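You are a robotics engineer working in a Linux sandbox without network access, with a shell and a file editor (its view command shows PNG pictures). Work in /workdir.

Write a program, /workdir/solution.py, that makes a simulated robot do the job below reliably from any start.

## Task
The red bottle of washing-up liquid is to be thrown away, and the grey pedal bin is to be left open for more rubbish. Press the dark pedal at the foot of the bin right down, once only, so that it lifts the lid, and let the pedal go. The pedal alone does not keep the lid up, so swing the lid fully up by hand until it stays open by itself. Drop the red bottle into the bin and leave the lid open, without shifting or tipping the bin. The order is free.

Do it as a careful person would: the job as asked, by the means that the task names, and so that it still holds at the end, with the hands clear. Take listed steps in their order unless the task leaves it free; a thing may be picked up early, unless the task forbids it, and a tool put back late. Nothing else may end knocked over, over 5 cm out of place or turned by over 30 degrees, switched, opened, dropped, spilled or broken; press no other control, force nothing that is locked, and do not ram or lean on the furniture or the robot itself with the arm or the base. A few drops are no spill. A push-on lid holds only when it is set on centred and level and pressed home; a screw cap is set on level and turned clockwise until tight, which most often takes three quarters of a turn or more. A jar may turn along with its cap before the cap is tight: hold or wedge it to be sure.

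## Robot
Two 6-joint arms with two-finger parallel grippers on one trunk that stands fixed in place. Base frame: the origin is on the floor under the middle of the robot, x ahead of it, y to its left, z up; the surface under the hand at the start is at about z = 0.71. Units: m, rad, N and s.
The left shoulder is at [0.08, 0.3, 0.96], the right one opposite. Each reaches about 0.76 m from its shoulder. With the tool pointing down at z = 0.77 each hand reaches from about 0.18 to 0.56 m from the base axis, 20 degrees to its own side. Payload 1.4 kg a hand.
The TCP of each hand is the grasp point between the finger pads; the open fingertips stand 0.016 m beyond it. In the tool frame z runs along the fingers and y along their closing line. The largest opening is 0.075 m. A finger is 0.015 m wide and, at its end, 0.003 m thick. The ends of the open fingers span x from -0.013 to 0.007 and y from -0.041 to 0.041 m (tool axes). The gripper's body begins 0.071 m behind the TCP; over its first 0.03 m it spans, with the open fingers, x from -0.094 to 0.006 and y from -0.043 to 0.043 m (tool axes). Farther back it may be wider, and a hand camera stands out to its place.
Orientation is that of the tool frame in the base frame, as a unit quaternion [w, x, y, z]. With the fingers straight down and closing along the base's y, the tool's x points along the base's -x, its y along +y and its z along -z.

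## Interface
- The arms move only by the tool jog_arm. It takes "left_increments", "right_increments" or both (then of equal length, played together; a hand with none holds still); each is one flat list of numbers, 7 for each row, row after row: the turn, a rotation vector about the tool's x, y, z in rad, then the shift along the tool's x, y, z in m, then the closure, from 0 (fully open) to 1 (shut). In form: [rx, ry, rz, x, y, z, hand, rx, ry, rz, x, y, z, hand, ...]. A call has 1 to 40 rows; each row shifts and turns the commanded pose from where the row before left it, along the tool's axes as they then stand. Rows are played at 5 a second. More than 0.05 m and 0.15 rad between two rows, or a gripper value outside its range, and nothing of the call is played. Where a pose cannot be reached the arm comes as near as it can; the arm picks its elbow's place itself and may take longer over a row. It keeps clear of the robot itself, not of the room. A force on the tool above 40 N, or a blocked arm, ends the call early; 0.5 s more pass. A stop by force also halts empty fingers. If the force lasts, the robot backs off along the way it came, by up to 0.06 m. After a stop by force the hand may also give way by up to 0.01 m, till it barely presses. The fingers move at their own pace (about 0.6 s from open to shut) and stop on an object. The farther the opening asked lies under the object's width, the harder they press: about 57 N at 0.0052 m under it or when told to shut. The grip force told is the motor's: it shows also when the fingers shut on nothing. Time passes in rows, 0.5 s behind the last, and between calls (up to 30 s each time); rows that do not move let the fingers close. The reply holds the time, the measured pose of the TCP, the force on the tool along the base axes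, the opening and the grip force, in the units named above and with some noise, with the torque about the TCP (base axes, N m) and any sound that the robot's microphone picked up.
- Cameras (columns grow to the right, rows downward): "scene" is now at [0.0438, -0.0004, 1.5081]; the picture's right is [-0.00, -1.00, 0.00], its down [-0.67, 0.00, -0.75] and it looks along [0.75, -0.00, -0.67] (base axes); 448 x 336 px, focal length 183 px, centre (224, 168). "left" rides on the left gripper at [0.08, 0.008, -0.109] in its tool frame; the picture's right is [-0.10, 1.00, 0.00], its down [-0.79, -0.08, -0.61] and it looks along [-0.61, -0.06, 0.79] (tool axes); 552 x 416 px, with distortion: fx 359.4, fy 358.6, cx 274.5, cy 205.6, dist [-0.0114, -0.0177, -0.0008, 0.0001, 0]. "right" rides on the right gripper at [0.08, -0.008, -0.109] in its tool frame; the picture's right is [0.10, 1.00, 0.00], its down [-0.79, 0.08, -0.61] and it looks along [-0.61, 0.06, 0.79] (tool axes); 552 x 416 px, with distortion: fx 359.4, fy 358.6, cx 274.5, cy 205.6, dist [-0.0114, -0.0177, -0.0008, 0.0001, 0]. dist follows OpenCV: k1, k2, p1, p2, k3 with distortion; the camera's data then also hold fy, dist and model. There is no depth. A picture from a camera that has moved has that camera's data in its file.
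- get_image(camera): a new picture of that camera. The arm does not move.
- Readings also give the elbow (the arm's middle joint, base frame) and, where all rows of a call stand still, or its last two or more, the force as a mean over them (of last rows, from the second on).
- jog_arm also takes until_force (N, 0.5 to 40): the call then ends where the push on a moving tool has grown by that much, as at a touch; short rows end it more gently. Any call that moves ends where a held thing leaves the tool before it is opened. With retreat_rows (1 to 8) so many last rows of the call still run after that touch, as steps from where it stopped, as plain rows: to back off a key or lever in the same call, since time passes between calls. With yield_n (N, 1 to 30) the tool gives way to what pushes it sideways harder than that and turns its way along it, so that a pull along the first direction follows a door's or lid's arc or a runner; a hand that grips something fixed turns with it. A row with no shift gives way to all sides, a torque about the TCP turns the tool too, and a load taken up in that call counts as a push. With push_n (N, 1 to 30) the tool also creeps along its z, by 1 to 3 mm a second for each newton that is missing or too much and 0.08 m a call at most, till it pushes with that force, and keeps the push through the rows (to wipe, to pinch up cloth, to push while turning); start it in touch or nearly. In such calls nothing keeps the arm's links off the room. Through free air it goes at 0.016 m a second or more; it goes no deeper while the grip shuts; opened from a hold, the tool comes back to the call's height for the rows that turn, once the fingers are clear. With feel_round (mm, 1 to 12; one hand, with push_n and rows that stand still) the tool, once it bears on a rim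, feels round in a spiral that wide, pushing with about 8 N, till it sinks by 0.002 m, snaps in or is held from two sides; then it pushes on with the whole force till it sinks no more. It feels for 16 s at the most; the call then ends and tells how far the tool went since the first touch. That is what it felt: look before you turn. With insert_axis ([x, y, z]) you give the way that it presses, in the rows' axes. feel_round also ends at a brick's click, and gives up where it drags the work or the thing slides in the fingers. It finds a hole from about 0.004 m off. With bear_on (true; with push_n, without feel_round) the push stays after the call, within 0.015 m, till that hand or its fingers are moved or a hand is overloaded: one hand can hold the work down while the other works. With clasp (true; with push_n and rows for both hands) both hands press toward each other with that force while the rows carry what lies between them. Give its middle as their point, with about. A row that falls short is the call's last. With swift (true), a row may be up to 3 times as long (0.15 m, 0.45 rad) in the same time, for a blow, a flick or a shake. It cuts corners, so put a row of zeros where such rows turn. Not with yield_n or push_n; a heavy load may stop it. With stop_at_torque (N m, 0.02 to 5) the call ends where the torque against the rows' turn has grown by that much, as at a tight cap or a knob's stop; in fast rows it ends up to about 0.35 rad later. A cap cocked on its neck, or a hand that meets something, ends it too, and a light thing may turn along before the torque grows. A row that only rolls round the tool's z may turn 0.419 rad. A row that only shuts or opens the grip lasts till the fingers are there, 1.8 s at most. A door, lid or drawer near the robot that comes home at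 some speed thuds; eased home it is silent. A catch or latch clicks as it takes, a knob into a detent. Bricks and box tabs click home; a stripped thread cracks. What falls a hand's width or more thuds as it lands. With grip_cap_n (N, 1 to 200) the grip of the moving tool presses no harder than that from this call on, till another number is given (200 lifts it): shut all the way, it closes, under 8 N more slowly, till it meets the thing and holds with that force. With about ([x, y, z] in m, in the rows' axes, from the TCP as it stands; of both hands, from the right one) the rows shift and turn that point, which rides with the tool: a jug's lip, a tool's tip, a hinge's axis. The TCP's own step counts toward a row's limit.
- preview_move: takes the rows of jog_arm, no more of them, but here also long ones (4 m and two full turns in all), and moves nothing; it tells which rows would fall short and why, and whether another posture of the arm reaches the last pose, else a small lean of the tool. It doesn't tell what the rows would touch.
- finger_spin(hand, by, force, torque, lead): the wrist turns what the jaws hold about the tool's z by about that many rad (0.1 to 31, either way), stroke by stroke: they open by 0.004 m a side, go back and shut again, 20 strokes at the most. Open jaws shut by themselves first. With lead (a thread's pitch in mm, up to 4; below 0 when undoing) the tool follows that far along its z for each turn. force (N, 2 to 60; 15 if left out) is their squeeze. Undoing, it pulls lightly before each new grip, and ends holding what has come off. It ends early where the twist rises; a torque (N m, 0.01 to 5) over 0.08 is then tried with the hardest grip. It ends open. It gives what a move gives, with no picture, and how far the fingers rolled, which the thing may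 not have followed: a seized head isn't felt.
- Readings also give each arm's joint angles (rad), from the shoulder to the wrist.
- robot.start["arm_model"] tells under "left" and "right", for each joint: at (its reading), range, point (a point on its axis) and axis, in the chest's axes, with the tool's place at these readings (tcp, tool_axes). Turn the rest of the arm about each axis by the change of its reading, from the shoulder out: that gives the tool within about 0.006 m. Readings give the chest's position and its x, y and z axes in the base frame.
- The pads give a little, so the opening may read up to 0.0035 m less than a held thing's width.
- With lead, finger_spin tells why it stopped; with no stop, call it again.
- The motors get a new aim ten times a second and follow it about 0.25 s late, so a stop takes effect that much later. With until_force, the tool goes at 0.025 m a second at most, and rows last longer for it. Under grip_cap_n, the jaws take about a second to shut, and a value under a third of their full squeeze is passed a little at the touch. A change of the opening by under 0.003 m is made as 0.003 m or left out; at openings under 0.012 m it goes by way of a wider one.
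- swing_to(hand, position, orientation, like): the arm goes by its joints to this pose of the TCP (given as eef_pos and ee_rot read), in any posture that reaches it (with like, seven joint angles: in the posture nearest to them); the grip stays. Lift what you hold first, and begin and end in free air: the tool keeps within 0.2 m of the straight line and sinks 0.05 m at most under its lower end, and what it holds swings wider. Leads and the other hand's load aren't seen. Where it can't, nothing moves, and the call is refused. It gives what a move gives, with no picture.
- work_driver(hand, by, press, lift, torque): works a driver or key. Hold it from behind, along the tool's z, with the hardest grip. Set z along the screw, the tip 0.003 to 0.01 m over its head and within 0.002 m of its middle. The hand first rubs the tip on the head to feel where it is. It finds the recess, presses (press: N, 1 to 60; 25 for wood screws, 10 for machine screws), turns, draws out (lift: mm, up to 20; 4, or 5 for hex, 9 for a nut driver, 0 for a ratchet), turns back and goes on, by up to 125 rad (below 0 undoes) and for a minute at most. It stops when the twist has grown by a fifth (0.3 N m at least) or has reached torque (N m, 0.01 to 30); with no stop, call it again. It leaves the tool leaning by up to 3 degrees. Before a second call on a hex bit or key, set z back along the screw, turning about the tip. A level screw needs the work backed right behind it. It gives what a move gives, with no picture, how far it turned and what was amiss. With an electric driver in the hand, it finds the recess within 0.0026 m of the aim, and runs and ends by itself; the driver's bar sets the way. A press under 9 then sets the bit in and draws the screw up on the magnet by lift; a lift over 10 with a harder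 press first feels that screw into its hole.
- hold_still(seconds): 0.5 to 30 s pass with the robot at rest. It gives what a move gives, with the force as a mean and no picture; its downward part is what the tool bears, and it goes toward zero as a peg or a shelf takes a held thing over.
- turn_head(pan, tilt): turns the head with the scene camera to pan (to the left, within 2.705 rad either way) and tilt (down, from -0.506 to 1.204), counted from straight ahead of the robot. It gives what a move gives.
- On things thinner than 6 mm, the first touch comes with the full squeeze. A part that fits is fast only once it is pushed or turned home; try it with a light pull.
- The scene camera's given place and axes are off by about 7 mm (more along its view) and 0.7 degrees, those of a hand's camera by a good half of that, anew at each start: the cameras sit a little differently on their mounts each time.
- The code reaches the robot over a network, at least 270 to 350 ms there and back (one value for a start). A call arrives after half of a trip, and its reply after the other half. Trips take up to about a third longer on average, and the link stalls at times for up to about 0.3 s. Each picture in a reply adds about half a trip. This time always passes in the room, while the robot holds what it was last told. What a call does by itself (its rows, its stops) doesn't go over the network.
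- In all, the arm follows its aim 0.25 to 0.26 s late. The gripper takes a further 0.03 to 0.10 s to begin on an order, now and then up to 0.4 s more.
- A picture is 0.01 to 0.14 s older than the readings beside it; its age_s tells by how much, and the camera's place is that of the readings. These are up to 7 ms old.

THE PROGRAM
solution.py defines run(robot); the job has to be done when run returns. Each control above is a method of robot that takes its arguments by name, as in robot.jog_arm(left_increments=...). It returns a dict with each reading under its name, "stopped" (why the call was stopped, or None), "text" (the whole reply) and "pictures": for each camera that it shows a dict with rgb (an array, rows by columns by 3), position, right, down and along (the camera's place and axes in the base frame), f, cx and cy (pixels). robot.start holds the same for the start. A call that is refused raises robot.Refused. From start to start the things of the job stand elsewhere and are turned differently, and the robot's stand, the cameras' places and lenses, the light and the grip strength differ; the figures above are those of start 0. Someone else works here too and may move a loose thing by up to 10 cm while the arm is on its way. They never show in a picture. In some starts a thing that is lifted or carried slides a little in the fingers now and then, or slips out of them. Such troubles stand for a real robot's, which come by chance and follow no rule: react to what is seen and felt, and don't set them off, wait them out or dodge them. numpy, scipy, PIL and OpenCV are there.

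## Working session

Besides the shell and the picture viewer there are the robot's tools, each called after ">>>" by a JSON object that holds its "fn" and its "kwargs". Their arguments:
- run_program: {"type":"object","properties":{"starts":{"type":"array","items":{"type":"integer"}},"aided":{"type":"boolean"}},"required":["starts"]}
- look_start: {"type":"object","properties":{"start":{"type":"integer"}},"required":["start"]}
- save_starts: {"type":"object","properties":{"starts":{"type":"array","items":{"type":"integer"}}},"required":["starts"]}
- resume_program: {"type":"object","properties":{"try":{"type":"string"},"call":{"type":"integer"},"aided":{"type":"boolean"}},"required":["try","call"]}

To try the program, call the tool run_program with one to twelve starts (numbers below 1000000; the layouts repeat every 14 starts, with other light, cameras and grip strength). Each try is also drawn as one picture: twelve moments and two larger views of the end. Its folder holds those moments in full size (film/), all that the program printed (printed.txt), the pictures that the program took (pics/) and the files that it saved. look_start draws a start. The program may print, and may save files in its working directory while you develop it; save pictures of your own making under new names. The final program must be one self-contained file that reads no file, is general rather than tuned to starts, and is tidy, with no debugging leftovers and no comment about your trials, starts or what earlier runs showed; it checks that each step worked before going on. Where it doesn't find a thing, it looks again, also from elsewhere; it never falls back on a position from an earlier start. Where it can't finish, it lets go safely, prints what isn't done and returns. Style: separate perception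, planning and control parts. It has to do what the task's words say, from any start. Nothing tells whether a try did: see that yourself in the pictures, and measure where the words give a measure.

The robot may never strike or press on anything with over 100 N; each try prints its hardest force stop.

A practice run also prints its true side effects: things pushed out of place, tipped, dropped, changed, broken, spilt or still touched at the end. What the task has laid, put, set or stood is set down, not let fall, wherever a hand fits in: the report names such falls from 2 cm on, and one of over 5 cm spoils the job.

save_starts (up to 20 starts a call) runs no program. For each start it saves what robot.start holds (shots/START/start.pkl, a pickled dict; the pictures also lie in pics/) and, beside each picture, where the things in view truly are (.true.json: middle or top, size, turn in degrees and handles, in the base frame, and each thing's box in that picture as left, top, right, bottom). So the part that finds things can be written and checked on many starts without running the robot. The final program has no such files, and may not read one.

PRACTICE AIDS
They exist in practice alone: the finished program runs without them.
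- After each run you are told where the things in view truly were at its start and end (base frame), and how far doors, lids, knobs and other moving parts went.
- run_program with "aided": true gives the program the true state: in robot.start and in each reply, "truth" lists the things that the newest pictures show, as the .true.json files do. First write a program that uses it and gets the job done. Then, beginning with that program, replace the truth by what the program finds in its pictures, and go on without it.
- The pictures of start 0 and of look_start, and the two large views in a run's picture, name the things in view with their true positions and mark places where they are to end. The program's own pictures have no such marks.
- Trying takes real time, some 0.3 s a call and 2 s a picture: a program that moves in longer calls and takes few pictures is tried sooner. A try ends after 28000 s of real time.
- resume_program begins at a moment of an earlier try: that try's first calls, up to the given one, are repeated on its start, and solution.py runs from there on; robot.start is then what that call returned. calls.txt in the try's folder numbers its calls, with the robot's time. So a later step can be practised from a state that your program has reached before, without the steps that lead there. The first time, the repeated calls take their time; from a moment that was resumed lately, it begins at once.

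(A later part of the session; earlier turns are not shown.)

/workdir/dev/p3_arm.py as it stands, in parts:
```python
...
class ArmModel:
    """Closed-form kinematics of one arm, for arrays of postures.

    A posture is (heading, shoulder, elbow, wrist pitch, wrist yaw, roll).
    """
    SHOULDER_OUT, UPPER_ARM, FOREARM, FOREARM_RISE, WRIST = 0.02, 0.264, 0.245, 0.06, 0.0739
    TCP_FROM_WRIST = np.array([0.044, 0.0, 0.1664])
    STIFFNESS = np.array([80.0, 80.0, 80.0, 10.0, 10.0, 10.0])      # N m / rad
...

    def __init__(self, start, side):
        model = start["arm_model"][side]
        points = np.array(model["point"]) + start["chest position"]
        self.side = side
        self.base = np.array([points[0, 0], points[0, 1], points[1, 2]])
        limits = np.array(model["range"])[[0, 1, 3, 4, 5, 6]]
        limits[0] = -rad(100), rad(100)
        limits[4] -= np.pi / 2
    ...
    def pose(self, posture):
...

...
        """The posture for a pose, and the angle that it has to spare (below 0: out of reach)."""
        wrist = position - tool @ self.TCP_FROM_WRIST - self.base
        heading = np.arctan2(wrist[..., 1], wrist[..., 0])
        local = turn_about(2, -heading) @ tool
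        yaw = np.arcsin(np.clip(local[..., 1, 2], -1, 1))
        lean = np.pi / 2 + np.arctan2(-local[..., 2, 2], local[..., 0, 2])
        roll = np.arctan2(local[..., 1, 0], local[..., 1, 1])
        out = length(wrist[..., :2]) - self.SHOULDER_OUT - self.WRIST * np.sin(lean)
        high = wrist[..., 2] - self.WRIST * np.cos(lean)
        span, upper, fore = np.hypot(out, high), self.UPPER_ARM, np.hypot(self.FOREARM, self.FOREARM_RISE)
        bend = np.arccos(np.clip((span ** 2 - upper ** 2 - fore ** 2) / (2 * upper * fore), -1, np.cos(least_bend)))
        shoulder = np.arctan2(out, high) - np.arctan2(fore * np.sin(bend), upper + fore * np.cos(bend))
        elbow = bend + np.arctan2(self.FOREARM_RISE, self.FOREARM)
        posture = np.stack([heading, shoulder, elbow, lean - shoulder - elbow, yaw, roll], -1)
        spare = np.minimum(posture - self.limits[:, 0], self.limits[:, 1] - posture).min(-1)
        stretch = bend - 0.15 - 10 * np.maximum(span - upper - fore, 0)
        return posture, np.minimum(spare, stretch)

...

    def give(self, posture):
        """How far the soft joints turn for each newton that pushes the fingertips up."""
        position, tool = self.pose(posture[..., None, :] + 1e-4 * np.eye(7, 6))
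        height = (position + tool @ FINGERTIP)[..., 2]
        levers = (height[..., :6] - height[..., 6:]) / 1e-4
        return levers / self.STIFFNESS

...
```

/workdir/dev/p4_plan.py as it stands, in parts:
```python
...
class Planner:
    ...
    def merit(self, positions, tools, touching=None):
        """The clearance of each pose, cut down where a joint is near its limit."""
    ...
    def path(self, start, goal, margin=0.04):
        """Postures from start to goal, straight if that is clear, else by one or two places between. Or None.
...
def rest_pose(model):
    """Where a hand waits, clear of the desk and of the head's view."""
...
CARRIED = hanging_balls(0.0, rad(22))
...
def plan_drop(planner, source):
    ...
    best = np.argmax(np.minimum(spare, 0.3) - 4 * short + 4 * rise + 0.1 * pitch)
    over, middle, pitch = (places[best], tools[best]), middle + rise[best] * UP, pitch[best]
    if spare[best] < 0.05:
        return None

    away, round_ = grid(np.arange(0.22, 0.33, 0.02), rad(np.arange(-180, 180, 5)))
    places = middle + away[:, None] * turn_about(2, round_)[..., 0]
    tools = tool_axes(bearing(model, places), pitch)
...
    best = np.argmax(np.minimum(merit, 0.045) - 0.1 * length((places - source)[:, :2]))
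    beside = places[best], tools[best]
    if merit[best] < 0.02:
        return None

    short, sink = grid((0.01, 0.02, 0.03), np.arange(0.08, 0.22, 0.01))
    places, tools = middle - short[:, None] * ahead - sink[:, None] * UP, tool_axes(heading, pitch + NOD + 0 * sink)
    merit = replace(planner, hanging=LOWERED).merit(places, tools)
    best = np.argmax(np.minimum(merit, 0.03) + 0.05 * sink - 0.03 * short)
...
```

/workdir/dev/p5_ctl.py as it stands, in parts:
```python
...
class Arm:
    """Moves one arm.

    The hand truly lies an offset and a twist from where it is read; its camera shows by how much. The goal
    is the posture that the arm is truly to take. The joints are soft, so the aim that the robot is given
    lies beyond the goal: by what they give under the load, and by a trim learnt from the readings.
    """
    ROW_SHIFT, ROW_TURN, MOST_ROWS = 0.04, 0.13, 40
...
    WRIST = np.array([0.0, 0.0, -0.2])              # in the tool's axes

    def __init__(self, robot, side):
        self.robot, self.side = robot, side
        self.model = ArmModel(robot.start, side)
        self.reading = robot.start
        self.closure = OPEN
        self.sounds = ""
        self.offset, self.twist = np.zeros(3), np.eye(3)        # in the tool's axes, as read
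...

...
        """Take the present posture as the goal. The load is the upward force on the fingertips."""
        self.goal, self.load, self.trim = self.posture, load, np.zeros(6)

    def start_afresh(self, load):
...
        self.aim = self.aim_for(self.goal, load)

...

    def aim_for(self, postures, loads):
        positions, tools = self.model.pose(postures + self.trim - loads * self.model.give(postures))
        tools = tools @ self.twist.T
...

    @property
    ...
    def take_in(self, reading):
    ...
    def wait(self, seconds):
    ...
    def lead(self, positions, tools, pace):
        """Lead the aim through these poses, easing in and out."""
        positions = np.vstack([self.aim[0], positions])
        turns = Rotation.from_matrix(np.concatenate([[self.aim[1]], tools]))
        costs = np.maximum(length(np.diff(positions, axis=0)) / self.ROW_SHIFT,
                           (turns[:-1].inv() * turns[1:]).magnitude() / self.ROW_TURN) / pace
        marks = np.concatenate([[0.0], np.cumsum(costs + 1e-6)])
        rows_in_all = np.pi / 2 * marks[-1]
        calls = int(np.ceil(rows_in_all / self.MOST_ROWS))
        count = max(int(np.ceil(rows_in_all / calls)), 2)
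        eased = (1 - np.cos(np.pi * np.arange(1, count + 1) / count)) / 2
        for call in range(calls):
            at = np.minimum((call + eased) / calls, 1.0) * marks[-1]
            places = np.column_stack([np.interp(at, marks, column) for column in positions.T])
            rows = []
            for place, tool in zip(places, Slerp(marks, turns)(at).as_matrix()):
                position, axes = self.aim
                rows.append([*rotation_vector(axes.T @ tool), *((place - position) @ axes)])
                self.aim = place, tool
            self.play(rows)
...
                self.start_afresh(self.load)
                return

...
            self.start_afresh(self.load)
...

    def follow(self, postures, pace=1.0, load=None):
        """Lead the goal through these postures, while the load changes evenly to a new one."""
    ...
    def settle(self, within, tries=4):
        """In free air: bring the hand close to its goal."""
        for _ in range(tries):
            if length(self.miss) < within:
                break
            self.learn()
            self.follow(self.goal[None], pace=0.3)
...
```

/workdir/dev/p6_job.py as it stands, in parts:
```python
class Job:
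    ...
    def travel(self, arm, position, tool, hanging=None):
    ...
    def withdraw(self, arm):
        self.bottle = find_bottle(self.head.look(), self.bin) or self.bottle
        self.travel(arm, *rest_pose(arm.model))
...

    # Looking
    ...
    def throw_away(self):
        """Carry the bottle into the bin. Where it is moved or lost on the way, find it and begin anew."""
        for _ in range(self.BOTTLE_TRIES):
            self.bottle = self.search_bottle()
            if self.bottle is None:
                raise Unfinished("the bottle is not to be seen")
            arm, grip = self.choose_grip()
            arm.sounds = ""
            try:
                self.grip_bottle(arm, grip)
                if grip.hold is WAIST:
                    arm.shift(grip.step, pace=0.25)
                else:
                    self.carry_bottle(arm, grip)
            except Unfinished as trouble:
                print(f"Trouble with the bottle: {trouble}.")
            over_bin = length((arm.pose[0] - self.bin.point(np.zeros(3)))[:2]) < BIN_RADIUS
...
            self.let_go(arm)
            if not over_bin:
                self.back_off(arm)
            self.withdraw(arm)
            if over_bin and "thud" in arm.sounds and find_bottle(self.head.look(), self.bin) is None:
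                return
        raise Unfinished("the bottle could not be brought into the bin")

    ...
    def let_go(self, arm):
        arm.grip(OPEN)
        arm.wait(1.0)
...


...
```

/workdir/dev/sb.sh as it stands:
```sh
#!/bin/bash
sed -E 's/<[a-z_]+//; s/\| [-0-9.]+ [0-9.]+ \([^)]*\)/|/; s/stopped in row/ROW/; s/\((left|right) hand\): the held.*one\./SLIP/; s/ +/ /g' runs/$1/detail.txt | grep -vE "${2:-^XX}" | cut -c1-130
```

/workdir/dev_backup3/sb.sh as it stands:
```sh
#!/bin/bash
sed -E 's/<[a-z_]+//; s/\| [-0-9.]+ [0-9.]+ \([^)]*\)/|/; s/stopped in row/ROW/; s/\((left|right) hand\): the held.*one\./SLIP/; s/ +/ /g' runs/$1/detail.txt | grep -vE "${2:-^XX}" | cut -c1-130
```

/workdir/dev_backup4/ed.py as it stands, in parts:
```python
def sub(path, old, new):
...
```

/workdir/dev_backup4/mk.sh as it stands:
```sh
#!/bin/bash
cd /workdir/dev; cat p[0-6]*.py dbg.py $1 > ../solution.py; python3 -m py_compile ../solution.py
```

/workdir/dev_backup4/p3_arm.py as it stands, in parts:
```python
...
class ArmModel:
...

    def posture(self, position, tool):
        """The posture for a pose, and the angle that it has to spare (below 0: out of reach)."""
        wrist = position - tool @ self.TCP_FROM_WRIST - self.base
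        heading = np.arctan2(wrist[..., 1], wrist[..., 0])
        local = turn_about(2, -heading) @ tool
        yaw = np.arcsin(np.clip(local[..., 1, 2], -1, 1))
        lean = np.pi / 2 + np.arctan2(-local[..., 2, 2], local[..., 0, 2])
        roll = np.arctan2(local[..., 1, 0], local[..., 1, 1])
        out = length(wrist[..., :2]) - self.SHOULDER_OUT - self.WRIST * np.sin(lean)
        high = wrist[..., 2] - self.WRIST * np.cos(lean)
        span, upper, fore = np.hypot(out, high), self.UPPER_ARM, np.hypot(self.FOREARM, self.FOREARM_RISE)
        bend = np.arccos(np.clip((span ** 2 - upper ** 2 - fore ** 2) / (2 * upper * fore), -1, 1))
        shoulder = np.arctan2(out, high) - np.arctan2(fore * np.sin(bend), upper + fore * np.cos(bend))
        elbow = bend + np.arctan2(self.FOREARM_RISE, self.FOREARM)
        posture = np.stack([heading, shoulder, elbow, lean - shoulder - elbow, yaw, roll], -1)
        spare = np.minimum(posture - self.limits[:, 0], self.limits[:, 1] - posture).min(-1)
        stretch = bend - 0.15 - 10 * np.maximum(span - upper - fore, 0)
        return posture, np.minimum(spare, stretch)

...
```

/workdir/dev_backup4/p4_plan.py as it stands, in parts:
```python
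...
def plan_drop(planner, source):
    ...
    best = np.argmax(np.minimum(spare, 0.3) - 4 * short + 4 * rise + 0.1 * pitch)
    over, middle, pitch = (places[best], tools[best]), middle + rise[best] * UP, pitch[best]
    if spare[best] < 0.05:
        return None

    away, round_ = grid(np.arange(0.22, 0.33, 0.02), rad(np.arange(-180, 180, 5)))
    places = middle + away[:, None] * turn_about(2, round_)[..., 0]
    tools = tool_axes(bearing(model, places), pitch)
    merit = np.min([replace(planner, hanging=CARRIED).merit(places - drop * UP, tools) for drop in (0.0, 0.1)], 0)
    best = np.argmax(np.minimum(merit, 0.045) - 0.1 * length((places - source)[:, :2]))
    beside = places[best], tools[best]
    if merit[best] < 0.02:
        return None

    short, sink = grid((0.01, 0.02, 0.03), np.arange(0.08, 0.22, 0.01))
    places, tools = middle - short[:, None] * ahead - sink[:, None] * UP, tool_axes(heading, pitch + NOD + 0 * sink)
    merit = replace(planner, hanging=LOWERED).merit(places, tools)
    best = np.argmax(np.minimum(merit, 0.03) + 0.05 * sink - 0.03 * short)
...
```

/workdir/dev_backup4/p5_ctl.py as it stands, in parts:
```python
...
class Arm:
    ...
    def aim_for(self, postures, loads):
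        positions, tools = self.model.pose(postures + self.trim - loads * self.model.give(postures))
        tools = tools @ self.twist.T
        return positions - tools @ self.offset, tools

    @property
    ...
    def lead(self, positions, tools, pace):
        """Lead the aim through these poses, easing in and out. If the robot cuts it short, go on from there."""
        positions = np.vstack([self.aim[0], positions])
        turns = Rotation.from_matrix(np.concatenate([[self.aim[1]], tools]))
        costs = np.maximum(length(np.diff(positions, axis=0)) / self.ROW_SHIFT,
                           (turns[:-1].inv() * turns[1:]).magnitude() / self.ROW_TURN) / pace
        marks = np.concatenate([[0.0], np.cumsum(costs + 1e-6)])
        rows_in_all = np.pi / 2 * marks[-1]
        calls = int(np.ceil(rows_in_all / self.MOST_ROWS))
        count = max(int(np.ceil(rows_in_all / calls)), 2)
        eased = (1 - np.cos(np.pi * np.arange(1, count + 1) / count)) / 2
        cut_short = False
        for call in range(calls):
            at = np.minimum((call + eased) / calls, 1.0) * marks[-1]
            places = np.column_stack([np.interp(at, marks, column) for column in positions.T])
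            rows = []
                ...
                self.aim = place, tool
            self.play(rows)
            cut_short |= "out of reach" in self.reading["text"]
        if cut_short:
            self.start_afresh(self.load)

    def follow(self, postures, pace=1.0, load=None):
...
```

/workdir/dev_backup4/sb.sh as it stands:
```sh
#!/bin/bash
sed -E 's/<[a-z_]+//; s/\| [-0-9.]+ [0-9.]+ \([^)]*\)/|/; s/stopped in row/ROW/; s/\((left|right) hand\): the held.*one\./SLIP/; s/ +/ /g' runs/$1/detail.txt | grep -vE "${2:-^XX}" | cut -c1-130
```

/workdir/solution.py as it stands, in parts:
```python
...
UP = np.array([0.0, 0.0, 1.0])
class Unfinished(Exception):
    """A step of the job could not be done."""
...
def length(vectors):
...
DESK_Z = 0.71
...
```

```bash
cd /workdir; rm -rf dev_backup4; cp -r dev dev_backup4; cat > /tmp/e.py <<'EOF'
import sys; sys.path.insert(0,'/workdir/dev')
from ed import *
A,P,C,J=('/workdir/dev/'+n for n in('p3_arm.py','p4_plan.py','p5_ctl.py','p6_job.py'))
sub(A,'''    def posture(self, position, tool):
        """The posture for a pose, and the angle that it has to spare (below 0: out of reach)."""''','''    def posture(self, position, tool, least_bend=0.0):
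        """The posture for a pose, and the angle that it has to spare (below 0: out of reach)."""''')
sub(A,'''/ (2 * upper * fore), -1, 1))''','''/ (2 * upper * fore), -1, np.cos(least_bend)))''')
sub(A,'''    def give(self, posture):''','''    def within_reach(self, position, tool):
        """The nearest pose that the joints allow. The elbow stays bent: once straight, it may fold the wrong way."""
        posture = self.posture(position, tool, self.LEAST_BEND)[0]
        return self.pose(np.clip(posture, *(self.limits.T + [[0.02], [-0.02]])))

    def give(self, posture):''')
sub(A,'''10.0, 10.0, 10.0])      # N m / rad
''','''10.0, 10.0, 10.0])      # N m / rad
    LEAST_BEND = 0.2
''')
sub(C,'''        return positions - tools @ self.offset, tools
''','''        return self.model.within_reach(positions - tools @ self.offset, tools)
''')
sub(C,'''    WRIST = np.array([0.0, 0.0, -0.2])''','''    MOST_MISS = 0.03
    WRIST = np.array([0.0, 0.0, -0.2])''')
sub(C,'''    def start_afresh(self, load):
        """Take the present posture as the goal. The load is the upward force on the fingertips."""
        self.goal, self.load, self.trim = self.posture, load, np.zeros(6)
        self.aim = self.aim_for(self.goal, load)
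''','''    def stay(self, load):
        """Take the present posture as the goal. The load is the upward force on the fingertips."""
        self.goal, self.load, self.trim = self.posture, load, np.zeros(6)

    def start_afresh(self, load):
        """Where the robot has set its aim by itself: reckon that aim from the present posture."""
        self.stay(load)
        self.aim = self.aim_for(self.goal, load)

    def restate_aim(self):
        """In free air: give the robot the aim as a whole pose, so that both count the next steps from the same."""
        position, tool = self.aim
        x, y, z, w = Rotation.from_matrix(tool).as_quat().tolist()
        self.take_in(self.robot.swing_to(hand=self.side, position=position.tolist(), orientation=[w, x, y, z],
                                         like=list(self.reading[f"{self.side}_joint angles"])))
''')
sub(C,'''easing in and out. If the robot cuts it short, go on from there."""''','''easing in and out."""''')
sub(C,'''        cut_short = False
''','')
sub(C,'''            cut_short |= "out of reach" in self.reading["text"]
        if cut_short:
            self.start_afresh(self.load)
''','''            if "out of reach" in self.reading["text"]:
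                self.check_arrived()
                self.start_afresh(self.load)
                return

    def check_arrived(self):
        if length(self.miss) > self.MOST_MISS:
            self.start_afresh(self.load)
            raise Unfinished(f"the {self.side} hand did not get to its place")
''')
sub(C,'''            self.follow(self.goal[None], pace=0.3)
''','''            self.follow(self.goal[None], pace=0.3)
        self.check_arrived()
''')
sub(J,'''        self.travel(arm, *rest_pose(arm.model))
''','''        self.travel(arm, *rest_pose(arm.model))
        arm.restate_aim()
''')
sub(J,'''        arm.wait(1.0)
        arm.start_afresh(load=0.0)''','''        arm.wait(1.0)
        arm.stay(load=0.0)''')
sub(J,'''            self.let_go(arm)
            if not over_bin:''','''            if arm.holding and not over_bin and arm.pose[0][2] > DESK_Z + 0.25:
                raise Unfinished("the bottle could not be set down again, so the hand keeps hold of it")
            self.let_go(arm)
            if not over_bin:''')
sub(P,'''    merit = np.min([replace(planner, hanging=CARRIED).merit(places - drop * UP, tools) for drop in (0.0, 0.1)], 0)
''','''    merit = np.min([replace(planner, hanging=CARRIED).merit(places + offset, tools)
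                    for offset in (0.0, -0.1 * UP, 0.02 * tools[..., 2])], 0)
''')
EOF
python3 /tmp/e.py && dev/mk.sh dev/r_stale.py 2>&1; dev/mk.sh r_stale.py; grep -n "stale" solution.py | head -3; cat dev/t_plan2.py | head -40
```

```text
cat: dev/r_stale.py: No such file or directory
1433:def stale_choose(job):
1434:    if not hasattr(job,'stale'):
1435:        job.stale=True; b=job.bottle; rng=np.random.default_rng(int(abs(b.x)*1e7))
from t_plan import *
for s in range(14):
    st,b,bo=layout(s); b=replace(b,lid=LID_OPEN)
    M=ArmModel(st,'left'); far=(np.array([[0,0,5.]]),np.array([0.]))
    P=Planner(M,Room(b,bo,far),0.075); R,m=plan_grip(P)
    P=Planner(M,Room(b,None,far),0.03,hanging_balls()); d=plan_drop(P,bo.tip)
    print(s,'grip',hpr(R),round(m,3),*[(p.round(2).tolist(),hpr(T).tolist(),round(float(M.posture(p,T)[1]),2),round(float(P.clearance(M.posture(p,T)[0])),3)) for p,T in d])
```

>>> {"fn": "run_program", "kwargs": {"starts": [87,90,92,85,48,45], "aided": true}}

```text
start 87: the program ran to its end; ended at 280 s after 141 calls; force stops 0; side effects: washing up liquid on the floor; picture: runs/025_start87/film.png
truly, at the start (base frame, m): pedal middle [0.495, 0.0, 0.749], turned to -0.0 degrees (shut 0.0, open 6.0); pedal bin lid middle [0.6, -0.105, 1.073], turned to -0.0 degrees (shut 0.0, open 94.0); washing-up liquid middle [0.754, 0.206, 0.822], turned -151.0 degrees; pedal bin middle [0.601, -0.106, 0.882], turned -135.0 degrees; black tin lid middle [0.405, -0.313, 0.727], turned -135.0 degrees; black polish tin middle [0.405, -0.313, 0.719], turned -135.0 degrees; nail brush middle [0.329, -0.392, 0.727], turned -147.0 degrees; sponge middle [0.243, -0.476, 0.726]; sticker middle [0.624, -0.313, 0.71], turned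 -125.0 degrees; right desk drawer middle [0.227, -0.284, 0.615], slid to 0.0 (shut 0.0, open 0.26); yellow toothbrush middle [0.737, -0.262, 0.718], turned -25.0 degrees; left desk drawer middle [0.581, 0.07, 0.615], slid to 0.0 (shut 0.0, open 0.26)
truly, at the end (base frame, m): pedal middle [0.495, 0.0, 0.749], turned to -0.0 degrees (shut 0.0, open 6.0); pedal bin lid middle [0.706, -0.211, 1.184], turned to 94.0 degrees (shut 0.0, open 94.0); pedal bin middle [0.601, -0.106, 0.882], turned -135.0 degrees; nail brush middle [0.329, -0.392, 0.727], turned -147.0 degrees; black tin lid middle [0.405, -0.313, 0.727], turned -135.0 degrees; black polish tin middle [0.405, -0.313, 0.719], turned -135.0 degrees; sponge middle [0.243, -0.476, 0.726]; bar of soap middle [0.151, -0.575, 0.734], turned -135.0 degrees; right desk drawer middle [0.227, -0.284, 0.615], slid to 0.0 (shut 0.0, open 0.26); soap dish middle [0.151, -0.575, 0.722], turned -135.0 degrees; sticker middle [0.624, -0.313, 0.71], turned -125.0 degrees
truly, parts that move: pedal turns from 0 (shut) to 6 (open) degrees: -0 at the start, -0 to 6.5 on the way, -0 at the end; pedal bin lid turns from 0 (shut) to 94 (open) degrees: -0 at the start, -0 to 94 on the way, 94 at the end; right desk drawer slides from 0 (shut) to 260 (open) mm: 0 at the start, 0 to 0 on the way, 0 at the end; left desk drawer slides from 0 (shut) to 260 (open) mm: 0 at the start, 0 to 0 on the way, 0 at the end
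stale by [-0.017  0.056]
Trouble with the bottle: it is not where it was seen.
Trouble with the bottle: the left arm was stopped: stopped in row 11 (left hand): the held thing left the tool; the commanded pose is now the measured one.
Not done: the bottle is not known to be in the bin. The reason: the bottle is not to be seen.

start 90: the program ran to its end; ended at 200 s after 95 calls; force stops 0; side effects: none; picture: runs/025_start90/film.png
truly, at the start (base frame, m): pedal middle [0.495, -0.071, 0.749], turned to -0.0 degrees (shut 0.0, open 6.0); pedal bin lid middle [0.6, -0.176, 1.073], turned to -0.0 degrees (shut 0.0, open 94.0); washing-up liquid middle [0.7, 0.02, 0.822], turned 104.0 degrees; pedal bin middle [0.601, -0.177, 0.882], turned -135.0 degrees; black tin lid middle [0.405, -0.384, 0.727], turned -135.0 degrees; black polish tin middle [0.405, -0.384, 0.719], turned -135.0 degrees; nail brush middle [0.329, -0.463, 0.727], turned -147.0 degrees; right desk drawer middle [0.227, -0.355, 0.615], slid to 0.0 (shut 0.0, open 0.26); sponge middle [0.243, -0.547, 0.726]; sticker middle [0.624, -0.383, 0.71], turned -125.0 degrees; bar of soap middle [0.151, -0.646, 0.734], turned -135.0 degrees; soap dish middle [0.151, -0.646, 0.722], turned -135.0 degrees; left desk drawer middle [0.581, -0.001, 0.615], slid to 0.0 (shut 0.0, open 0.26)
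truly, at the end (base frame, m): pedal middle [0.495, -0.071, 0.749], turned to -0.0 degrees (shut 0.0, open 6.0); pedal bin lid middle [0.706, -0.281, 1.184], turned to 94.0 degrees (shut 0.0, open 94.0); washing-up liquid middle [0.589, -0.241, 0.85], turned 94.0 degrees; pedal bin middle [0.601, -0.177, 0.882], turned -135.0 degrees; nail brush middle [0.329, -0.463, 0.727], turned -147.0 degrees; black tin lid middle [0.405, -0.384, 0.727], turned -135.0 degrees; black polish tin middle [0.405, -0.384, 0.719], turned -135.0 degrees; sponge middle [0.243, -0.547, 0.726]; right desk drawer middle [0.227, -0.355, 0.615], slid to 0.0 (shut 0.0, open 0.26); bar of soap middle [0.151, -0.646, 0.734], turned -135.0 degrees; soap dish middle [0.151, -0.646, 0.722], turned -135.0 degrees; sticker middle [0.624, -0.383, 0.71], turned -125.0 degrees
truly, parts that move: pedal turns from 0 (shut) to 6 (open) degrees: -0 at the start, -0 to 6.5 on the way, -0 at the end; pedal bin lid turns from 0 (shut) to 94 (open) degrees: -0 at the start, -0 to 94 on the way, 94 at the end; right desk drawer slides from 0 (shut) to 260 (open) mm: 0 at the start, 0 to 0 on the way, 0 at the end; left desk drawer slides from 0 (shut) to 260 (open) mm: 0 at the start, 0 to 0 on the way, 0 at the end
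stale by [0.023 0.046]
Trouble with the bottle: it is not where it was seen.
The bottle is in the bin and the lid stands open.

start 92: the program ran to its end; ended at 568 s after 256 calls; force stops 0; side effects: none; picture: runs/025_start92/film.png
truly, at the start (base frame, m): pedal middle [0.4, -0.1, 0.749], turned to -0.0 degrees (shut 0.0, open 6.0); pedal bin lid middle [0.549, -0.1, 1.073], turned to -0.0 degrees (shut 0.0, open 94.0); washing-up liquid middle [0.526, 0.187, 0.822], turned 154.0 degrees; pedal bin middle [0.55, -0.1, 0.882], turned -90.0 degrees; black tin lid middle [0.558, -0.385, 0.727], turned -90.0 degrees; black polish tin middle [0.558, -0.385, 0.719], turned -90.0 degrees; nail brush middle [0.56, -0.495, 0.727], turned -102.0 degrees; right desk drawer middle [0.411, -0.49, 0.615], slid to 0.0 (shut 0.0, open 0.26); sticker middle [0.712, -0.23, 0.71], turned -80.0 degrees; sponge middle [0.558, -0.615, 0.726]; left desk drawer middle [0.411, 0.01, 0.615], slid to 0.0 (shut 0.0, open 0.26); right trainer middle [0.762, 0.139, 0.758], turned -29.0 degrees; yellow toothbrush middle [0.757, -0.114, 0.718], turned 20.0 degrees
truly, at the end (base frame, m): pedal middle [0.4, -0.1, 0.749], turned to -0.0 degrees (shut 0.0, open 6.0); pedal bin lid middle [0.698, -0.1, 1.184], turned to 94.0 degrees (shut 0.0, open 94.0); washing-up liquid middle [0.363, 0.301, 0.735], turned -103.0 degrees; pedal bin middle [0.55, -0.1, 0.882], turned -90.0 degrees; black tin lid middle [0.558, -0.385, 0.727], turned -90.0 degrees; black polish tin middle [0.558, -0.385, 0.719], turned -90.0 degrees; nail brush middle [0.56, -0.495, 0.727], turned -102.0 degrees; right desk drawer middle [0.411, -0.49, 0.615], slid to 0.0 (shut 0.0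, open 0.26)
truly, parts that move: pedal turns from 0 (shut) to 6 (open) degrees: -0 at the start, -0 to 6.5 on the way, -0 at the end; pedal bin lid turns from 0 (shut) to 94 (open) degrees: -0 at the start, -0 to 94 on the way, 94 at the end; right desk drawer slides from 0 (shut) to 260 (open) mm: 0 at the start, 0 to 0 on the way, 0 at the end; left desk drawer slides from 0 (shut) to 260 (open) mm: 0 at the start, 0 to 0 on the way, 0 at the end
stale by [ 0.026 -0.069]
Trouble with the bottle: it is not where it was seen.
Trouble with the bottle: the left hand did not get to its place.
Trouble with the bottle: the left hand did not get to its place.
Trouble with the bottle: the left hand did not get to its place.
Trouble with the bottle: the left hand did not get to its place.
Trouble with the bottle: it is not where it was seen.
Trouble with the bottle: it is not where it was seen.
Trouble with the bottle: it is not where it was seen.
Trouble with the bottle: it is not where it was seen.
Trouble with the bottle: it is not where it was seen.
Not done: the bottle is not known to be in the bin. The reason: the bottle could not be brought into the bin.

start 85: the program ran to its end; ended at 164 s after 78 calls; force stops 0; side effects: none; picture: runs/025_start85/film.png
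truly, at the start (base frame, m): pedal middle [0.4, -0.1, 0.749], turned to -0.0 degrees (shut 0.0, open 6.0); pedal bin lid middle [0.549, -0.1, 1.073], turned to -0.0 degrees (shut 0.0, open 94.0); washing-up liquid middle [0.461, 0.228, 0.822], turned -97.0 degrees; pedal bin middle [0.55, -0.1, 0.882], turned -90.0 degrees; black tin lid middle [0.558, -0.385, 0.727], turned -90.0 degrees; black polish tin middle [0.558, -0.385, 0.719], turned -90.0 degrees; nail brush middle [0.56, -0.495, 0.727], turned -102.0 degrees; right desk drawer middle [0.411, -0.49, 0.615], slid to 0.0 (shut 0.0, open 0.26); sticker middle [0.712, -0.23, 0.71], turned -80.0 degrees; sponge middle [0.558, -0.615, 0.726]; left desk drawer middle [0.411, 0.01, 0.615], slid to 0.0 (shut 0.0, open 0.26); right trainer middle [0.762, 0.139, 0.758], turned -29.0 degrees; yellow toothbrush middle [0.757, -0.114, 0.718], turned 20.0 degrees
truly, at the end (base frame, m): pedal middle [0.4, -0.101, 0.749], turned to -0.0 degrees (shut 0.0, open 6.0); pedal bin lid middle [0.698, -0.1, 1.184], turned to 94.0 degrees (shut 0.0, open 94.0); washing-up liquid middle [0.545, -0.102, 0.759], turned -177.0 degrees; pedal bin middle [0.55, -0.1, 0.882], turned -90.0 degrees; black tin lid middle [0.558, -0.385, 0.727], turned -90.0 degrees; black polish tin middle [0.558, -0.385, 0.719], turned -90.0 degrees; nail brush middle [0.56, -0.495, 0.727], turned -102.0 degrees; right desk drawer middle [0.411, -0.49, 0.615], slid to 0.0 (shut 0.0, open 0.26)
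truly, parts that move: pedal turns from 0 (shut) to 6 (open) degrees: -0 at the start, -0 to 6.5 on the way, -0 at the end; pedal bin lid turns from 0 (shut) to 94 (open) degrees: -0 at the start, -0 to 94 on the way, 94 at the end; right desk drawer slides from 0 (shut) to 260 (open) mm: 0 at the start, 0 to 0 on the way, 0 at the end; left desk drawer slides from 0 (shut) to 260 (open) mm: 0 at the start, 0 to 0 on the way, 0 at the end
stale by [ 0.029 -0.024]
The bottle is in the bin and the lid stands open.

start 48: the program ran to its end; ended at 210 s after 96 calls; force stops 0; side effects: none; picture: runs/025_start48/film.png
truly, at the start (base frame, m): pedal middle [0.495, -0.071, 0.749], turned to -0.0 degrees (shut 0.0, open 6.0); pedal bin lid middle [0.6, -0.176, 1.073], turned to -0.0 degrees (shut 0.0, open 94.0); washing-up liquid middle [0.7, 0.02, 0.822], turned 104.0 degrees; pedal bin middle [0.601, -0.177, 0.882], turned -135.0 degrees; black tin lid middle [0.405, -0.384, 0.727], turned -135.0 degrees; black polish tin middle [0.405, -0.384, 0.719], turned -135.0 degrees; nail brush middle [0.329, -0.463, 0.727], turned -147.0 degrees; right desk drawer middle [0.227, -0.355, 0.615], slid to 0.0 (shut 0.0, open 0.26); sponge middle [0.243, -0.547, 0.726]; sticker middle [0.624, -0.383, 0.71], turned -125.0 degrees; bar of soap middle [0.151, -0.646, 0.734], turned -135.0 degrees; soap dish middle [0.151, -0.646, 0.722], turned -135.0 degrees; left desk drawer middle [0.581, -0.001, 0.615], slid to 0.0 (shut 0.0, open 0.26)
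truly, at the end (base frame, m): pedal middle [0.495, -0.071, 0.749], turned to -0.0 degrees (shut 0.0, open 6.0); pedal bin lid middle [0.706, -0.281, 1.184], turned to 94.0 degrees (shut 0.0, open 94.0); washing-up liquid middle [0.6, -0.179, 0.759], turned 30.0 degrees; pedal bin middle [0.601, -0.177, 0.882], turned -135.0 degrees; nail brush middle [0.329, -0.463, 0.727], turned -147.0 degrees; black tin lid middle [0.405, -0.384, 0.727], turned -135.0 degrees; black polish tin middle [0.405, -0.384, 0.719], turned -135.0 degrees; sponge middle [0.243, -0.547, 0.726]; right desk drawer middle [0.227, -0.355, 0.615], slid to 0.0 (shut 0.0, open 0.26); bar of soap middle [0.151, -0.646, 0.734], turned -135.0 degrees; soap dish middle [0.151, -0.646, 0.722], turned -135.0 degrees; sticker middle [0.624, -0.383, 0.71], turned -125.0 degrees
truly, parts that move: pedal turns from 0 (shut) to 6 (open) degrees: -0 at the start, -0 to 6.5 on the way, -0 at the end; pedal bin lid turns from 0 (shut) to 94 (open) degrees: -0 at the start, -0 to 94 on the way, 94 at the end; right desk drawer slides from 0 (shut) to 260 (open) mm: 0 at the start, 0 to 0 on the way, 0 at the end; left desk drawer slides from 0 (shut) to 260 (open) mm: 0 at the start, 0 to 0 on the way, 0 at the end
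stale by [-0.002  0.064]
Trouble with the bottle: it is not where it was seen.
The bottle is in the bin and the lid stands open.

start 45: the program ran to its end; ended at 265 s after 120 calls; force stops 0; side effects: none; picture: runs/025_start45/film.png
truly, at the start (base frame, m): pedal middle [0.495, 0.0, 0.749], turned to -0.0 degrees (shut 0.0, open 6.0); pedal bin lid middle [0.6, -0.105, 1.073], turned to -0.0 degrees (shut 0.0, open 94.0); washing-up liquid middle [0.754, 0.206, 0.822], turned -151.0 degrees; pedal bin middle [0.601, -0.106, 0.882], turned -135.0 degrees; black tin lid middle [0.405, -0.313, 0.727], turned -135.0 degrees; black polish tin middle [0.405, -0.313, 0.719], turned -135.0 degrees; nail brush middle [0.329, -0.392, 0.727], turned -147.0 degrees; sponge middle [0.243, -0.476, 0.726]; sticker middle [0.624, -0.313, 0.71], turned -125.0 degrees; right desk drawer middle [0.227, -0.284, 0.615], slid to 0.0 (shut 0.0, open 0.26); yellow toothbrush middle [0.737, -0.262, 0.718], turned -25.0 degrees; left desk drawer middle [0.581, 0.07, 0.615], slid to 0.0 (shut 0.0, open 0.26); bar of soap middle [0.151, -0.575, 0.734], turned -135.0 degrees; soap dish middle [0.151, -0.575, 0.722], turned -135.0 degrees
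truly, at the end (base frame, m): pedal middle [0.495, 0.0, 0.749], turned to -0.0 degrees (shut 0.0, open 6.0); pedal bin lid middle [0.706, -0.211, 1.184], turned to 94.0 degrees (shut 0.0, open 94.0); washing-up liquid middle [0.657, -0.107, 0.848], turned -173.0 degrees; pedal bin middle [0.601, -0.106, 0.882], turned -135.0 degrees; nail brush middle [0.329, -0.392, 0.727], turned -147.0 degrees; black tin lid middle [0.405, -0.313, 0.727], turned -135.0 degrees; sponge middle [0.243, -0.476, 0.726]; black polish tin middle [0.405, -0.313, 0.719], turned -135.0 degrees; bar of soap middle [0.151, -0.575, 0.734], turned -135.0 degrees; right desk drawer middle [0.227, -0.284, 0.615], slid to 0.0 (shut 0.0, open 0.26); soap dish middle [0.151, -0.575, 0.722], turned -135.0 degrees; sticker middle [0.624, -0.313, 0.71], turned -125.0 degrees
truly, parts that move: pedal turns from 0 (shut) to 6 (open) degrees: -0 at the start, -0 to 6.5 on the way, -0 at the end; pedal bin lid turns from 0 (shut) to 94 (open) degrees: -0 at the start, -0 to 94 on the way, 94 at the end; right desk drawer slides from 0 (shut) to 260 (open) mm: 0 at the start, 0 to 0 on the way, 0 at the end; left desk drawer slides from 0 (shut) to 260 (open) mm: 0 at the start, 0 to 0 on the way, 0 at the end
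stale by [-0.022  0.04 ]
Trouble with the bottle: the left hand did not get to its place.
The bottle is in the bin and the lid stands open.
```

```bash
cd /workdir; dev/sb.sh 025_start87 | sed -n '/^7[0-9] /,/^12[0-9] /p' | head -60; echo; dev/sb.sh 025_start92 | sed -n '/^7[0-9] /,/^11[0-9] /p' | head -50;  python3 dev/t_short.py 025
```

```text
71 grip_bottle l 146.9 754,204,902 miss 0,1,0 off -18,-1,-4 L0.0 F -12,2,1 w 75 | ('754,206,822', 0) 
 72 cap [ 0.751 0.206 0.912 102.909 0.276] 118 [0.84 0.82 0.79] [-20.7 5.9 -15.9 -2.4 -3.3 -1.5]
73 grip_bottle l 150.5 755,205,901 miss -1,1,1 off -17,-2,-4 L0.0 F -16,2,1 w 75 | ('754,206,822', 0) 
74 grip_bottle l 152.0 755,205,901 miss -1,1,1 off -17,-2,-4 L0.0 F 0,-1,2 w 28 | ('754,206,823', 0) 
75 lift_bottle l 155.2 757,205,907 miss -3,1,-5 off -17,-2,-4 L-6.2 F 0,-2,-8 w 28 | ('756,206,825', 0) 
76 lift_bottle l 158.5 768,203,1033 miss -14,3,-56 off -16,-2,-7 L-6.2 F 1,0,0 w 0 ROW 11 (left hand): the held thing left the too
77 lift_bottle l 160.3 768,203,1033 miss -14,3,-56 off -16,-2,-7 L-6.2 F -1,1,0 w 0 | ('674,82,735', 90) 
78 let_go l 161.8 768,202,1033 miss 0,0,0 off -16,-2,-7 L0.0 F 2,0,1 w 74 | ('674,82,735', 90) 
79 let_go l 163.6 768,202,1033 miss 0,0,0 off -16,-2,-7 L0.0 F 3,-1,2 w 74 | ('674,82,735', 90) 
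80 back_off l 166.9 693,213,1117 miss -4,0,7 off -16,-2,-7 L0.0 F -1,0,-2 w 74 | ('674,82,735', 90) 
 81 bottle [ 0.718 0.006 0.735 306.012 90.743] 25 [0. 0.02 0.64 0.68] [ 0. -0. 0.4 0.2 0. -0. ]
82 travel l 173.0 273,330,980 miss -3,0,0 off -12,-4,13 L0.0 F 3,-1,1 w 74 | ('674,82,735', 90) 
83 withdraw l 174.0 273,330,980 miss -3,0,0 off -12,-4,13 L0.0 F 3,-1,2 w 74 | ('674,82,735', 90) 
 84 bottle [ 0.718 0.005 0.735 306.16 90.78 ] 25 [0. 0.03 0.63 0.68] [ 0. -0. 0.4 0.2 0. -0. ]
85 grip_bottle l 177.5 273,330,980 miss -3,0,0 off -12,-4,13 L0.0 F 3,1,1 w 74 | ('674,82,735', 90) 
86 travel l 182.0 599,172,807 miss 0,-3,-5 off -13,11,5 L0.0 F -11,2,0 w 74 | ('674,82,735', 90) 
 87 cap [ 0.712 0.015 0.735 303.799 90.044] 75 [0. 0.72 0.7 0.62] [-11.6 20.2 -1.9 -2. 1.8 0.6]
88 grip_bottle l 186.1 616,156,789 miss -1,1,-1 off -15,16,-2 L0.0 F -10,3,2 w 74 | ('674,82,735', 90) 
 89 cap [ 0.714 0.01 0.735 304.399 90.588] 67 [0. 0.75 0.68 0.58] [-9.7 19. -1.9 -3. 3.1 1.2]
90 grip_bottle l 189.9 621,140,772 miss 3,1,1 off -16,13,-1 L0.0 F -12,3,2 w 74 | ('674,82,735', 90) 
 91 cap [ 0.717 0.011 0.735 303.932 90.673] 69 [0. 0.47 0.69 0.56] [-9.1 17.5 -1. -2.8 2.4 1.8]
92 grip_bottle l 194.7 649,117,743 miss -3,-1,-8 off -12,13,1 L0.0 F -3,2,4 w 75 | ('679,80,735', 90) 
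93 grip_bottle l 195.9 651,115,743 miss -5,1,-8 off -12,13,1 L0.0 F -3,2,3 w 75 | ('681,79,735', 90) 
94 grip_bottle l 197.3 652,115,741 miss -6,1,-6 off -12,13,0 L0.0 F 8,-1,3 w 75 | ('683,79,735', 90) 
95 grip_bottle l 198.7 653,115,739 miss -6,1,-4 off -12,13,0 L0.0 F -5,3,6 w 75 | ('683,79,735', 90) 
96 grip_bottle l 200.0 651,116,736 miss -4,0,-1 off -12,13,0 L0.0 F 0,2,3 w 75 | ('682,79,735', 90) 
97 grip_bottle l 201.7 650,117,734 miss -3,-1,1 off -12,13,1 L0.0 F 4,1,4 w 73 | ('681,78,735', 90) 
98 throw_away l 208.2 550,244,731 miss -10,17,4 off -12,13,0 L0.0 F 5,-3,2 w 73 | ('579,199,735', 89) 
99 let_go l 209.8 541,249,726 miss -1,13,9 off -12,13,0 L0.0 F 4,-1,2 w 75 | ('577,199,735', 89) 
100 let_go l 211.6 541,249,726 miss -1,13,9 off -12,13,0 L0.0 F 4,-1,1 w 75 | ('577,199,735', 89) 
101 back_off l 215.8 509,291,857 miss 3,2,10 off -12,13,1 L0.0 F 0,0,-2 w 75 | ('577,199,735', 89) 
 102 bottle [ 0.623 0.125 0.735 307.354 90.218] 38 [0.62 0.82 0.65 0.73] [ 0. -0. 0.3 0.2 0. -0. ]
103 travel l 221.6 273,329,979 miss -3,1,1 off -15,-2,9 L0.0 F 2,0,1 w 75 | ('577,199,735', 89) 
104 withdraw l 222.7 272,329,979 miss -2,1,1 off -15,-2,9 L0.0 F 1,-1,0 w 75 | ('577,199,735', 89) 
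 105 bottle [ 0.622 0.126 0.735 306.832 90.39 ] 37 [0.62 0.78 0.64 0.73] [ 0. -0. 0.3 0.2 0. -0. ]
106 grip_bottle l 226.1 272,329,979 miss -2,1,1 off -15,-2,9 L0.0 F 1,0,1 w 75 | ('577,199,735', 89) 
107 travel l 229.5 531,251,839 miss 0,-2,-5 off -10,10,11 L0.0 F 2,0,1 w 75 | ('577,199,735', 89) 
 108 cap [ 0.618 0.139 0.735 307.458 89.827] 99 [0.71 0.48 0.77 0.72] [-6.3 11.1 6.6 0.4 2.4 2.9]
109 grip_bottle l 233.7 536,246,807 miss -1,1,-2 off -15,13,5 L0.0 F -9,1,1 w 75 | ('577,199,735', 89) 
 110 cap [ 0.611 0.141 0.735 307.081 90.089] 104 [0.69 0.52 0.82 0.66] [-3.3 7.1 1.7 -0. 3.8 2.7]
111 grip_bottle l 237.8 527,245,776 miss 4,3,9 off -16,8,1 L0.0 F 3,-1,-1 w 75 | ('577,199,735', 89) 
 112 cap [ 0.616 0.142 0.735 306.942 89.941] 114 [0.21 0.56 0.79 0.67] [-1.4 2.4 3.4 0.8 3.4 2.3]
113 grip_bottle l 242.8 539,246,741 miss -1,0,-6 off -13,6,2 L0.0 F -5,0,2 w 75 | ('579,201,735', 89) 
114 grip_bottle l 244.0 542,245,739 miss -4,0,-4 off -13,6,2 L0.0 F -4,0,2 w 75 | ('579,201,735', 89) 
115 grip_bottle l 245.3 538,246,733 miss 0,-1,2 off -13,5,2 L0.0 F -7,0,2 w 75 | ('579,201,735', 89) 
116 grip_bottle l 247.0 538,247,733 miss 0,-1,2 off -13,6,2 L0.0 F -4,-1,2 w 72 | ('578,201,735', 89) 
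117 throw_away l 249.9 508,287,727 miss -6,7,8 off -13,6,2 L0.0 F 5,-2,0 w 72 | ('548,240,736', 82) 
118 let_go l 251.4 495,294,726 miss 7,0,9 off -13,5,3 L0.0 F 2,-1,0 w 75 | ('199,528,56', 82) thud, thud
119 let_go l 253.3 495,294,726 miss 7,0,9 off -13,5,3 L0.0 F 2,0,0 w 75 | ('96,501,25', 90) 
120 back_off l 257.3 490,297,876 miss 3,2,9 off -13,5,3 L0.0 F 0,-1,-2 w 75 | ('95,500,25', 90) 

70 grip_bottle l 149.2 530,178,903 miss 0,0,-1 off -20,-5,19 L0.0 F -2,0,3 w 75 | ('526,187,822', 0) 
 71 cap [ 0.524 0.179 0.912 71.793 0.297] 96 [0.87 0.8 0.63] [-28.4 -13.1 2. -0.6 -4.8 3.2]
72 grip_bottle l 152.9 527,178,895 miss 0,0,7 off -19,-4,19 L0.0 F 0,0,-3 w 75 | ('526,187,822', 0) 
73 grip_bottle l 154.2 528,178,902 miss -1,0,0 off -19,-4,19 L0.0 F 0,0,-4 w 75 | ('526,187,822', 0) 
74 grip_bottle l 155.6 528,178,904 miss -1,0,-2 off -19,-4,18 L0.0 F 0,0,0 w 28 | ('526,186,823', 0) 
75 lift_bottle l 158.5 530,176,914 miss -3,2,-12 off -20,-4,18 L-6.2 F -1,0,-8 w 28 | ('529,185,832', 1) 
76 lift_bottle l 162.5 531,176,990 miss -4,2,-13 off -20,-4,18 L-6.2 F 4,-1,-8 w 28 | ('531,183,908', 2) 
77 travel l 168.2 519,178,1318 miss -2,-1,-6 off -25,-2,9 L-6.2 F 5,-1,-2 w 28 | ('548,173,1249', 25) 
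 78 bin [ 0.542 -0.102 -0.137] 193 [0.89 0.82 0.82 0.81 0.57] [-0. -0. -7.1 -0.3 0.3 -0. ]
79 bring_into_bin l 175.2 503,-68,1317 miss 16,-15,-5 off -24,9,9 L-6.2 F 1,0,-2 w 28 | ('535,-97,1240', 25) 
80 bring_into_bin l 177.0 513,-77,1289 miss 7,-5,23 off -23,9,10 L-6.2 F -4,4,-9 w 28 | ('543,-104,1207', 21) 
81 bring_into_bin l 178.2 512,-77,1290 miss 7,-5,22 off -23,9,10 L-6.2 F -4,3,-8 w 28 | ('543,-104,1207', 21) 
82 bring_into_bin l 179.4 517,-80,1279 miss 2,-2,33 off -23,9,10 L-6.2 F 2,0,-4 w 28 | ('545,-106,1198', 20) 
83 bring_into_bin l 180.7 517,-80,1280 miss 2,-2,32 off -23,9,10 L-6.2 F 5,-3,-1 w 28 | ('545,-106,1198', 20) 
84 travel l 186.5 543,83,1266 miss -16,96,-289 off -26,4,7 L-6.2 F 4,-2,-2 w 28 | ('565,66,1196', 22) 
85 travel l 191.9 529,178,998 miss -2,0,-21 off -20,-4,18 L-6.2 F 1,-1,-3 w 28 | ('517,189,917', 6) 
86 carry_bottle l 193.5 527,179,976 miss 0,-1,1 off -19,-4,18 L-6.2 F 0,1,-2 w 28 | ('512,191,895', 9) 
87 carry_bottle l 197.3 525,181,907 miss 2,-3,-1 off -19,-4,18 L-6.2 F -1,0,-3 w 28 | ('510,193,826', 9) 
88 carry_bottle l 201.0 525,183,905 miss 2,-5,1 off -19,-4,18 L0.0 F -2,0,4 w 28 | ('511,194,826', 9) 
89 let_go l 202.2 520,184,890 miss 7,-6,16 off -19,-4,19 L0.0 F 3,0,0 w 75 | ('490,203,822', 0) 
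90 let_go l 204.0 519,185,889 miss 8,-7,17 off -18,-4,19 L0.0 F 2,0,1 w 75 | ('490,203,822', 0) 
91 back_off l 207.7 441,206,989 miss 6,-4,10 off -18,-5,20 L0.0 F 0,0,-3 w 75 | ('490,203,822', 0) 
 92 bottle [ 0.482 0.203 0.912 55.914 0.037] 25 [0.27 0.43 0.75 0.78] [-0. -0. -6.9 -0.3 0.3 -0. ]
93 travel l 212.9 264,333,981 miss 6,-3,-1 off 8,-9,24 L0.0 F -1,-1,-2 w 75 | ('490,203,822', 0) 
94 withdraw l 213.9 269,330,981 miss 1,0,-1 off 7,-9,25 L0.0 F -2,-1,1 w 75 | ('490,203,822', 0) 
 95 bottle [ 0.48 0.202 0.912 56.219 0.03 ] 32 [0.65 0.78 0.77 0.79] [-0. -0. -6.9 -0.3 0.3 -0. ]
96 grip_bottle l 216.8 269,330,981 miss 1,0,-1 off 7,-9,25 L0.0 F -1,0,0 w 75 | ('490,203,822', 0) 
97 travel l 220.5 387,225,920 miss 0,-1,2 off -19,-4,19 L0.0 F 4,1,-2 w 75 | ('490,203,822', 0) 
 98 cap [ 0.488 0.201 0.912 76.395 0.111] 70 [0.93 0.82 0.78] [-30.3 -13. 4.8 0.1 -5. 2.7]
99 grip_bottle l 224.5 432,214,922 miss 4,-1,1 off -21,-4,21 L0.0 F -3,1,1 w 75 | ('490,203,822', 0) 
 100 cap [ 0.485 0.199 0.912 76.176 -0.011] 80 [0.9 0.8 0.79] [-31.6 -12.2 10.3 0.5 -3.5 2.7]
101 grip_bottle l 228.1 461,204,912 miss 0,1,0 off -25,-3,20 L0.0 F -4,1,2 w 75 | ('490,203,822', 0) 
 102 cap [ 0.484 0.199 0.912 72.205 0.063] 90 [0.92 0.75 0.75] [-33.1 -10.9 10. 0.8 -3.1 2.7]
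103 grip_bottle l 231.9 485,198,901 miss 1,0,0 off -27,-2,19 L0.0 F -4,1,-1 w 75 | ('490,203,822', 0) 
 104 cap [ 0.484 0.197 0.912 70.219 -0.041] 96 [0.88 0.77 0.63] [-33.9 -9.7 0.6 -1. -4.9 3. ]
105 grip_bottle l 235.5 488,196,898 miss -1,0,4 off -25,-2,18 L0.0 F 0,1,-3 w 75 | ('490,203,822', 0) 
106 grip_bottle l 236.8 488,196,903 miss -1,1,-1 off -25,-2,18 L0.0 F 1,1,-3 w 75 | ('490,203,822', 0) 
107 grip_bottle l 238.2 488,196,902 miss -1,0,-1 off -25,-2,18 L0.0 F 1,1,0 w 28 | ('490,202,823', 0) 
108 lift_bottle l 240.8 491,195,915 miss -5,2,-13 off -25,-2,17 L-6.2 F -1,1,-7 w 28 | ('495,201,834', 2) 
109 lift_bottle l 244.8 491,195,992 miss -4,1,-16 off -26,-2,17 L-6.2 F -1,0,-9 w 28 | ('495,201,912', 2) 
110 travel l 250.5 490,195,1319 miss 0,-1,-7 off -30,0,6 L-6.2 F -1,0,-7 w 28 | ('520,191,1253', 23) 
025_start92 165 travel<grip row 8 the arm would  0.01
dict_keys(['stopped', 'text', 't', 'left_eef_pos', 'left_ee_rot', 'left_ft_force', 'left_ft_torque', 'left_width', 'left_finger_force', 'left_joint angles', 'left_elbow', 'right_eef_pos', 'right_ee_rot', 'right_ft_force', 'right_ft_torque', 'right_width', 'right_finger_force', 'right_joint angles', 'right_elbow', "left joints allow a turn about the tool's z of", 'chest position', 'chest axes', 'head pan, tilt', 'truth', 'pictures'])
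```

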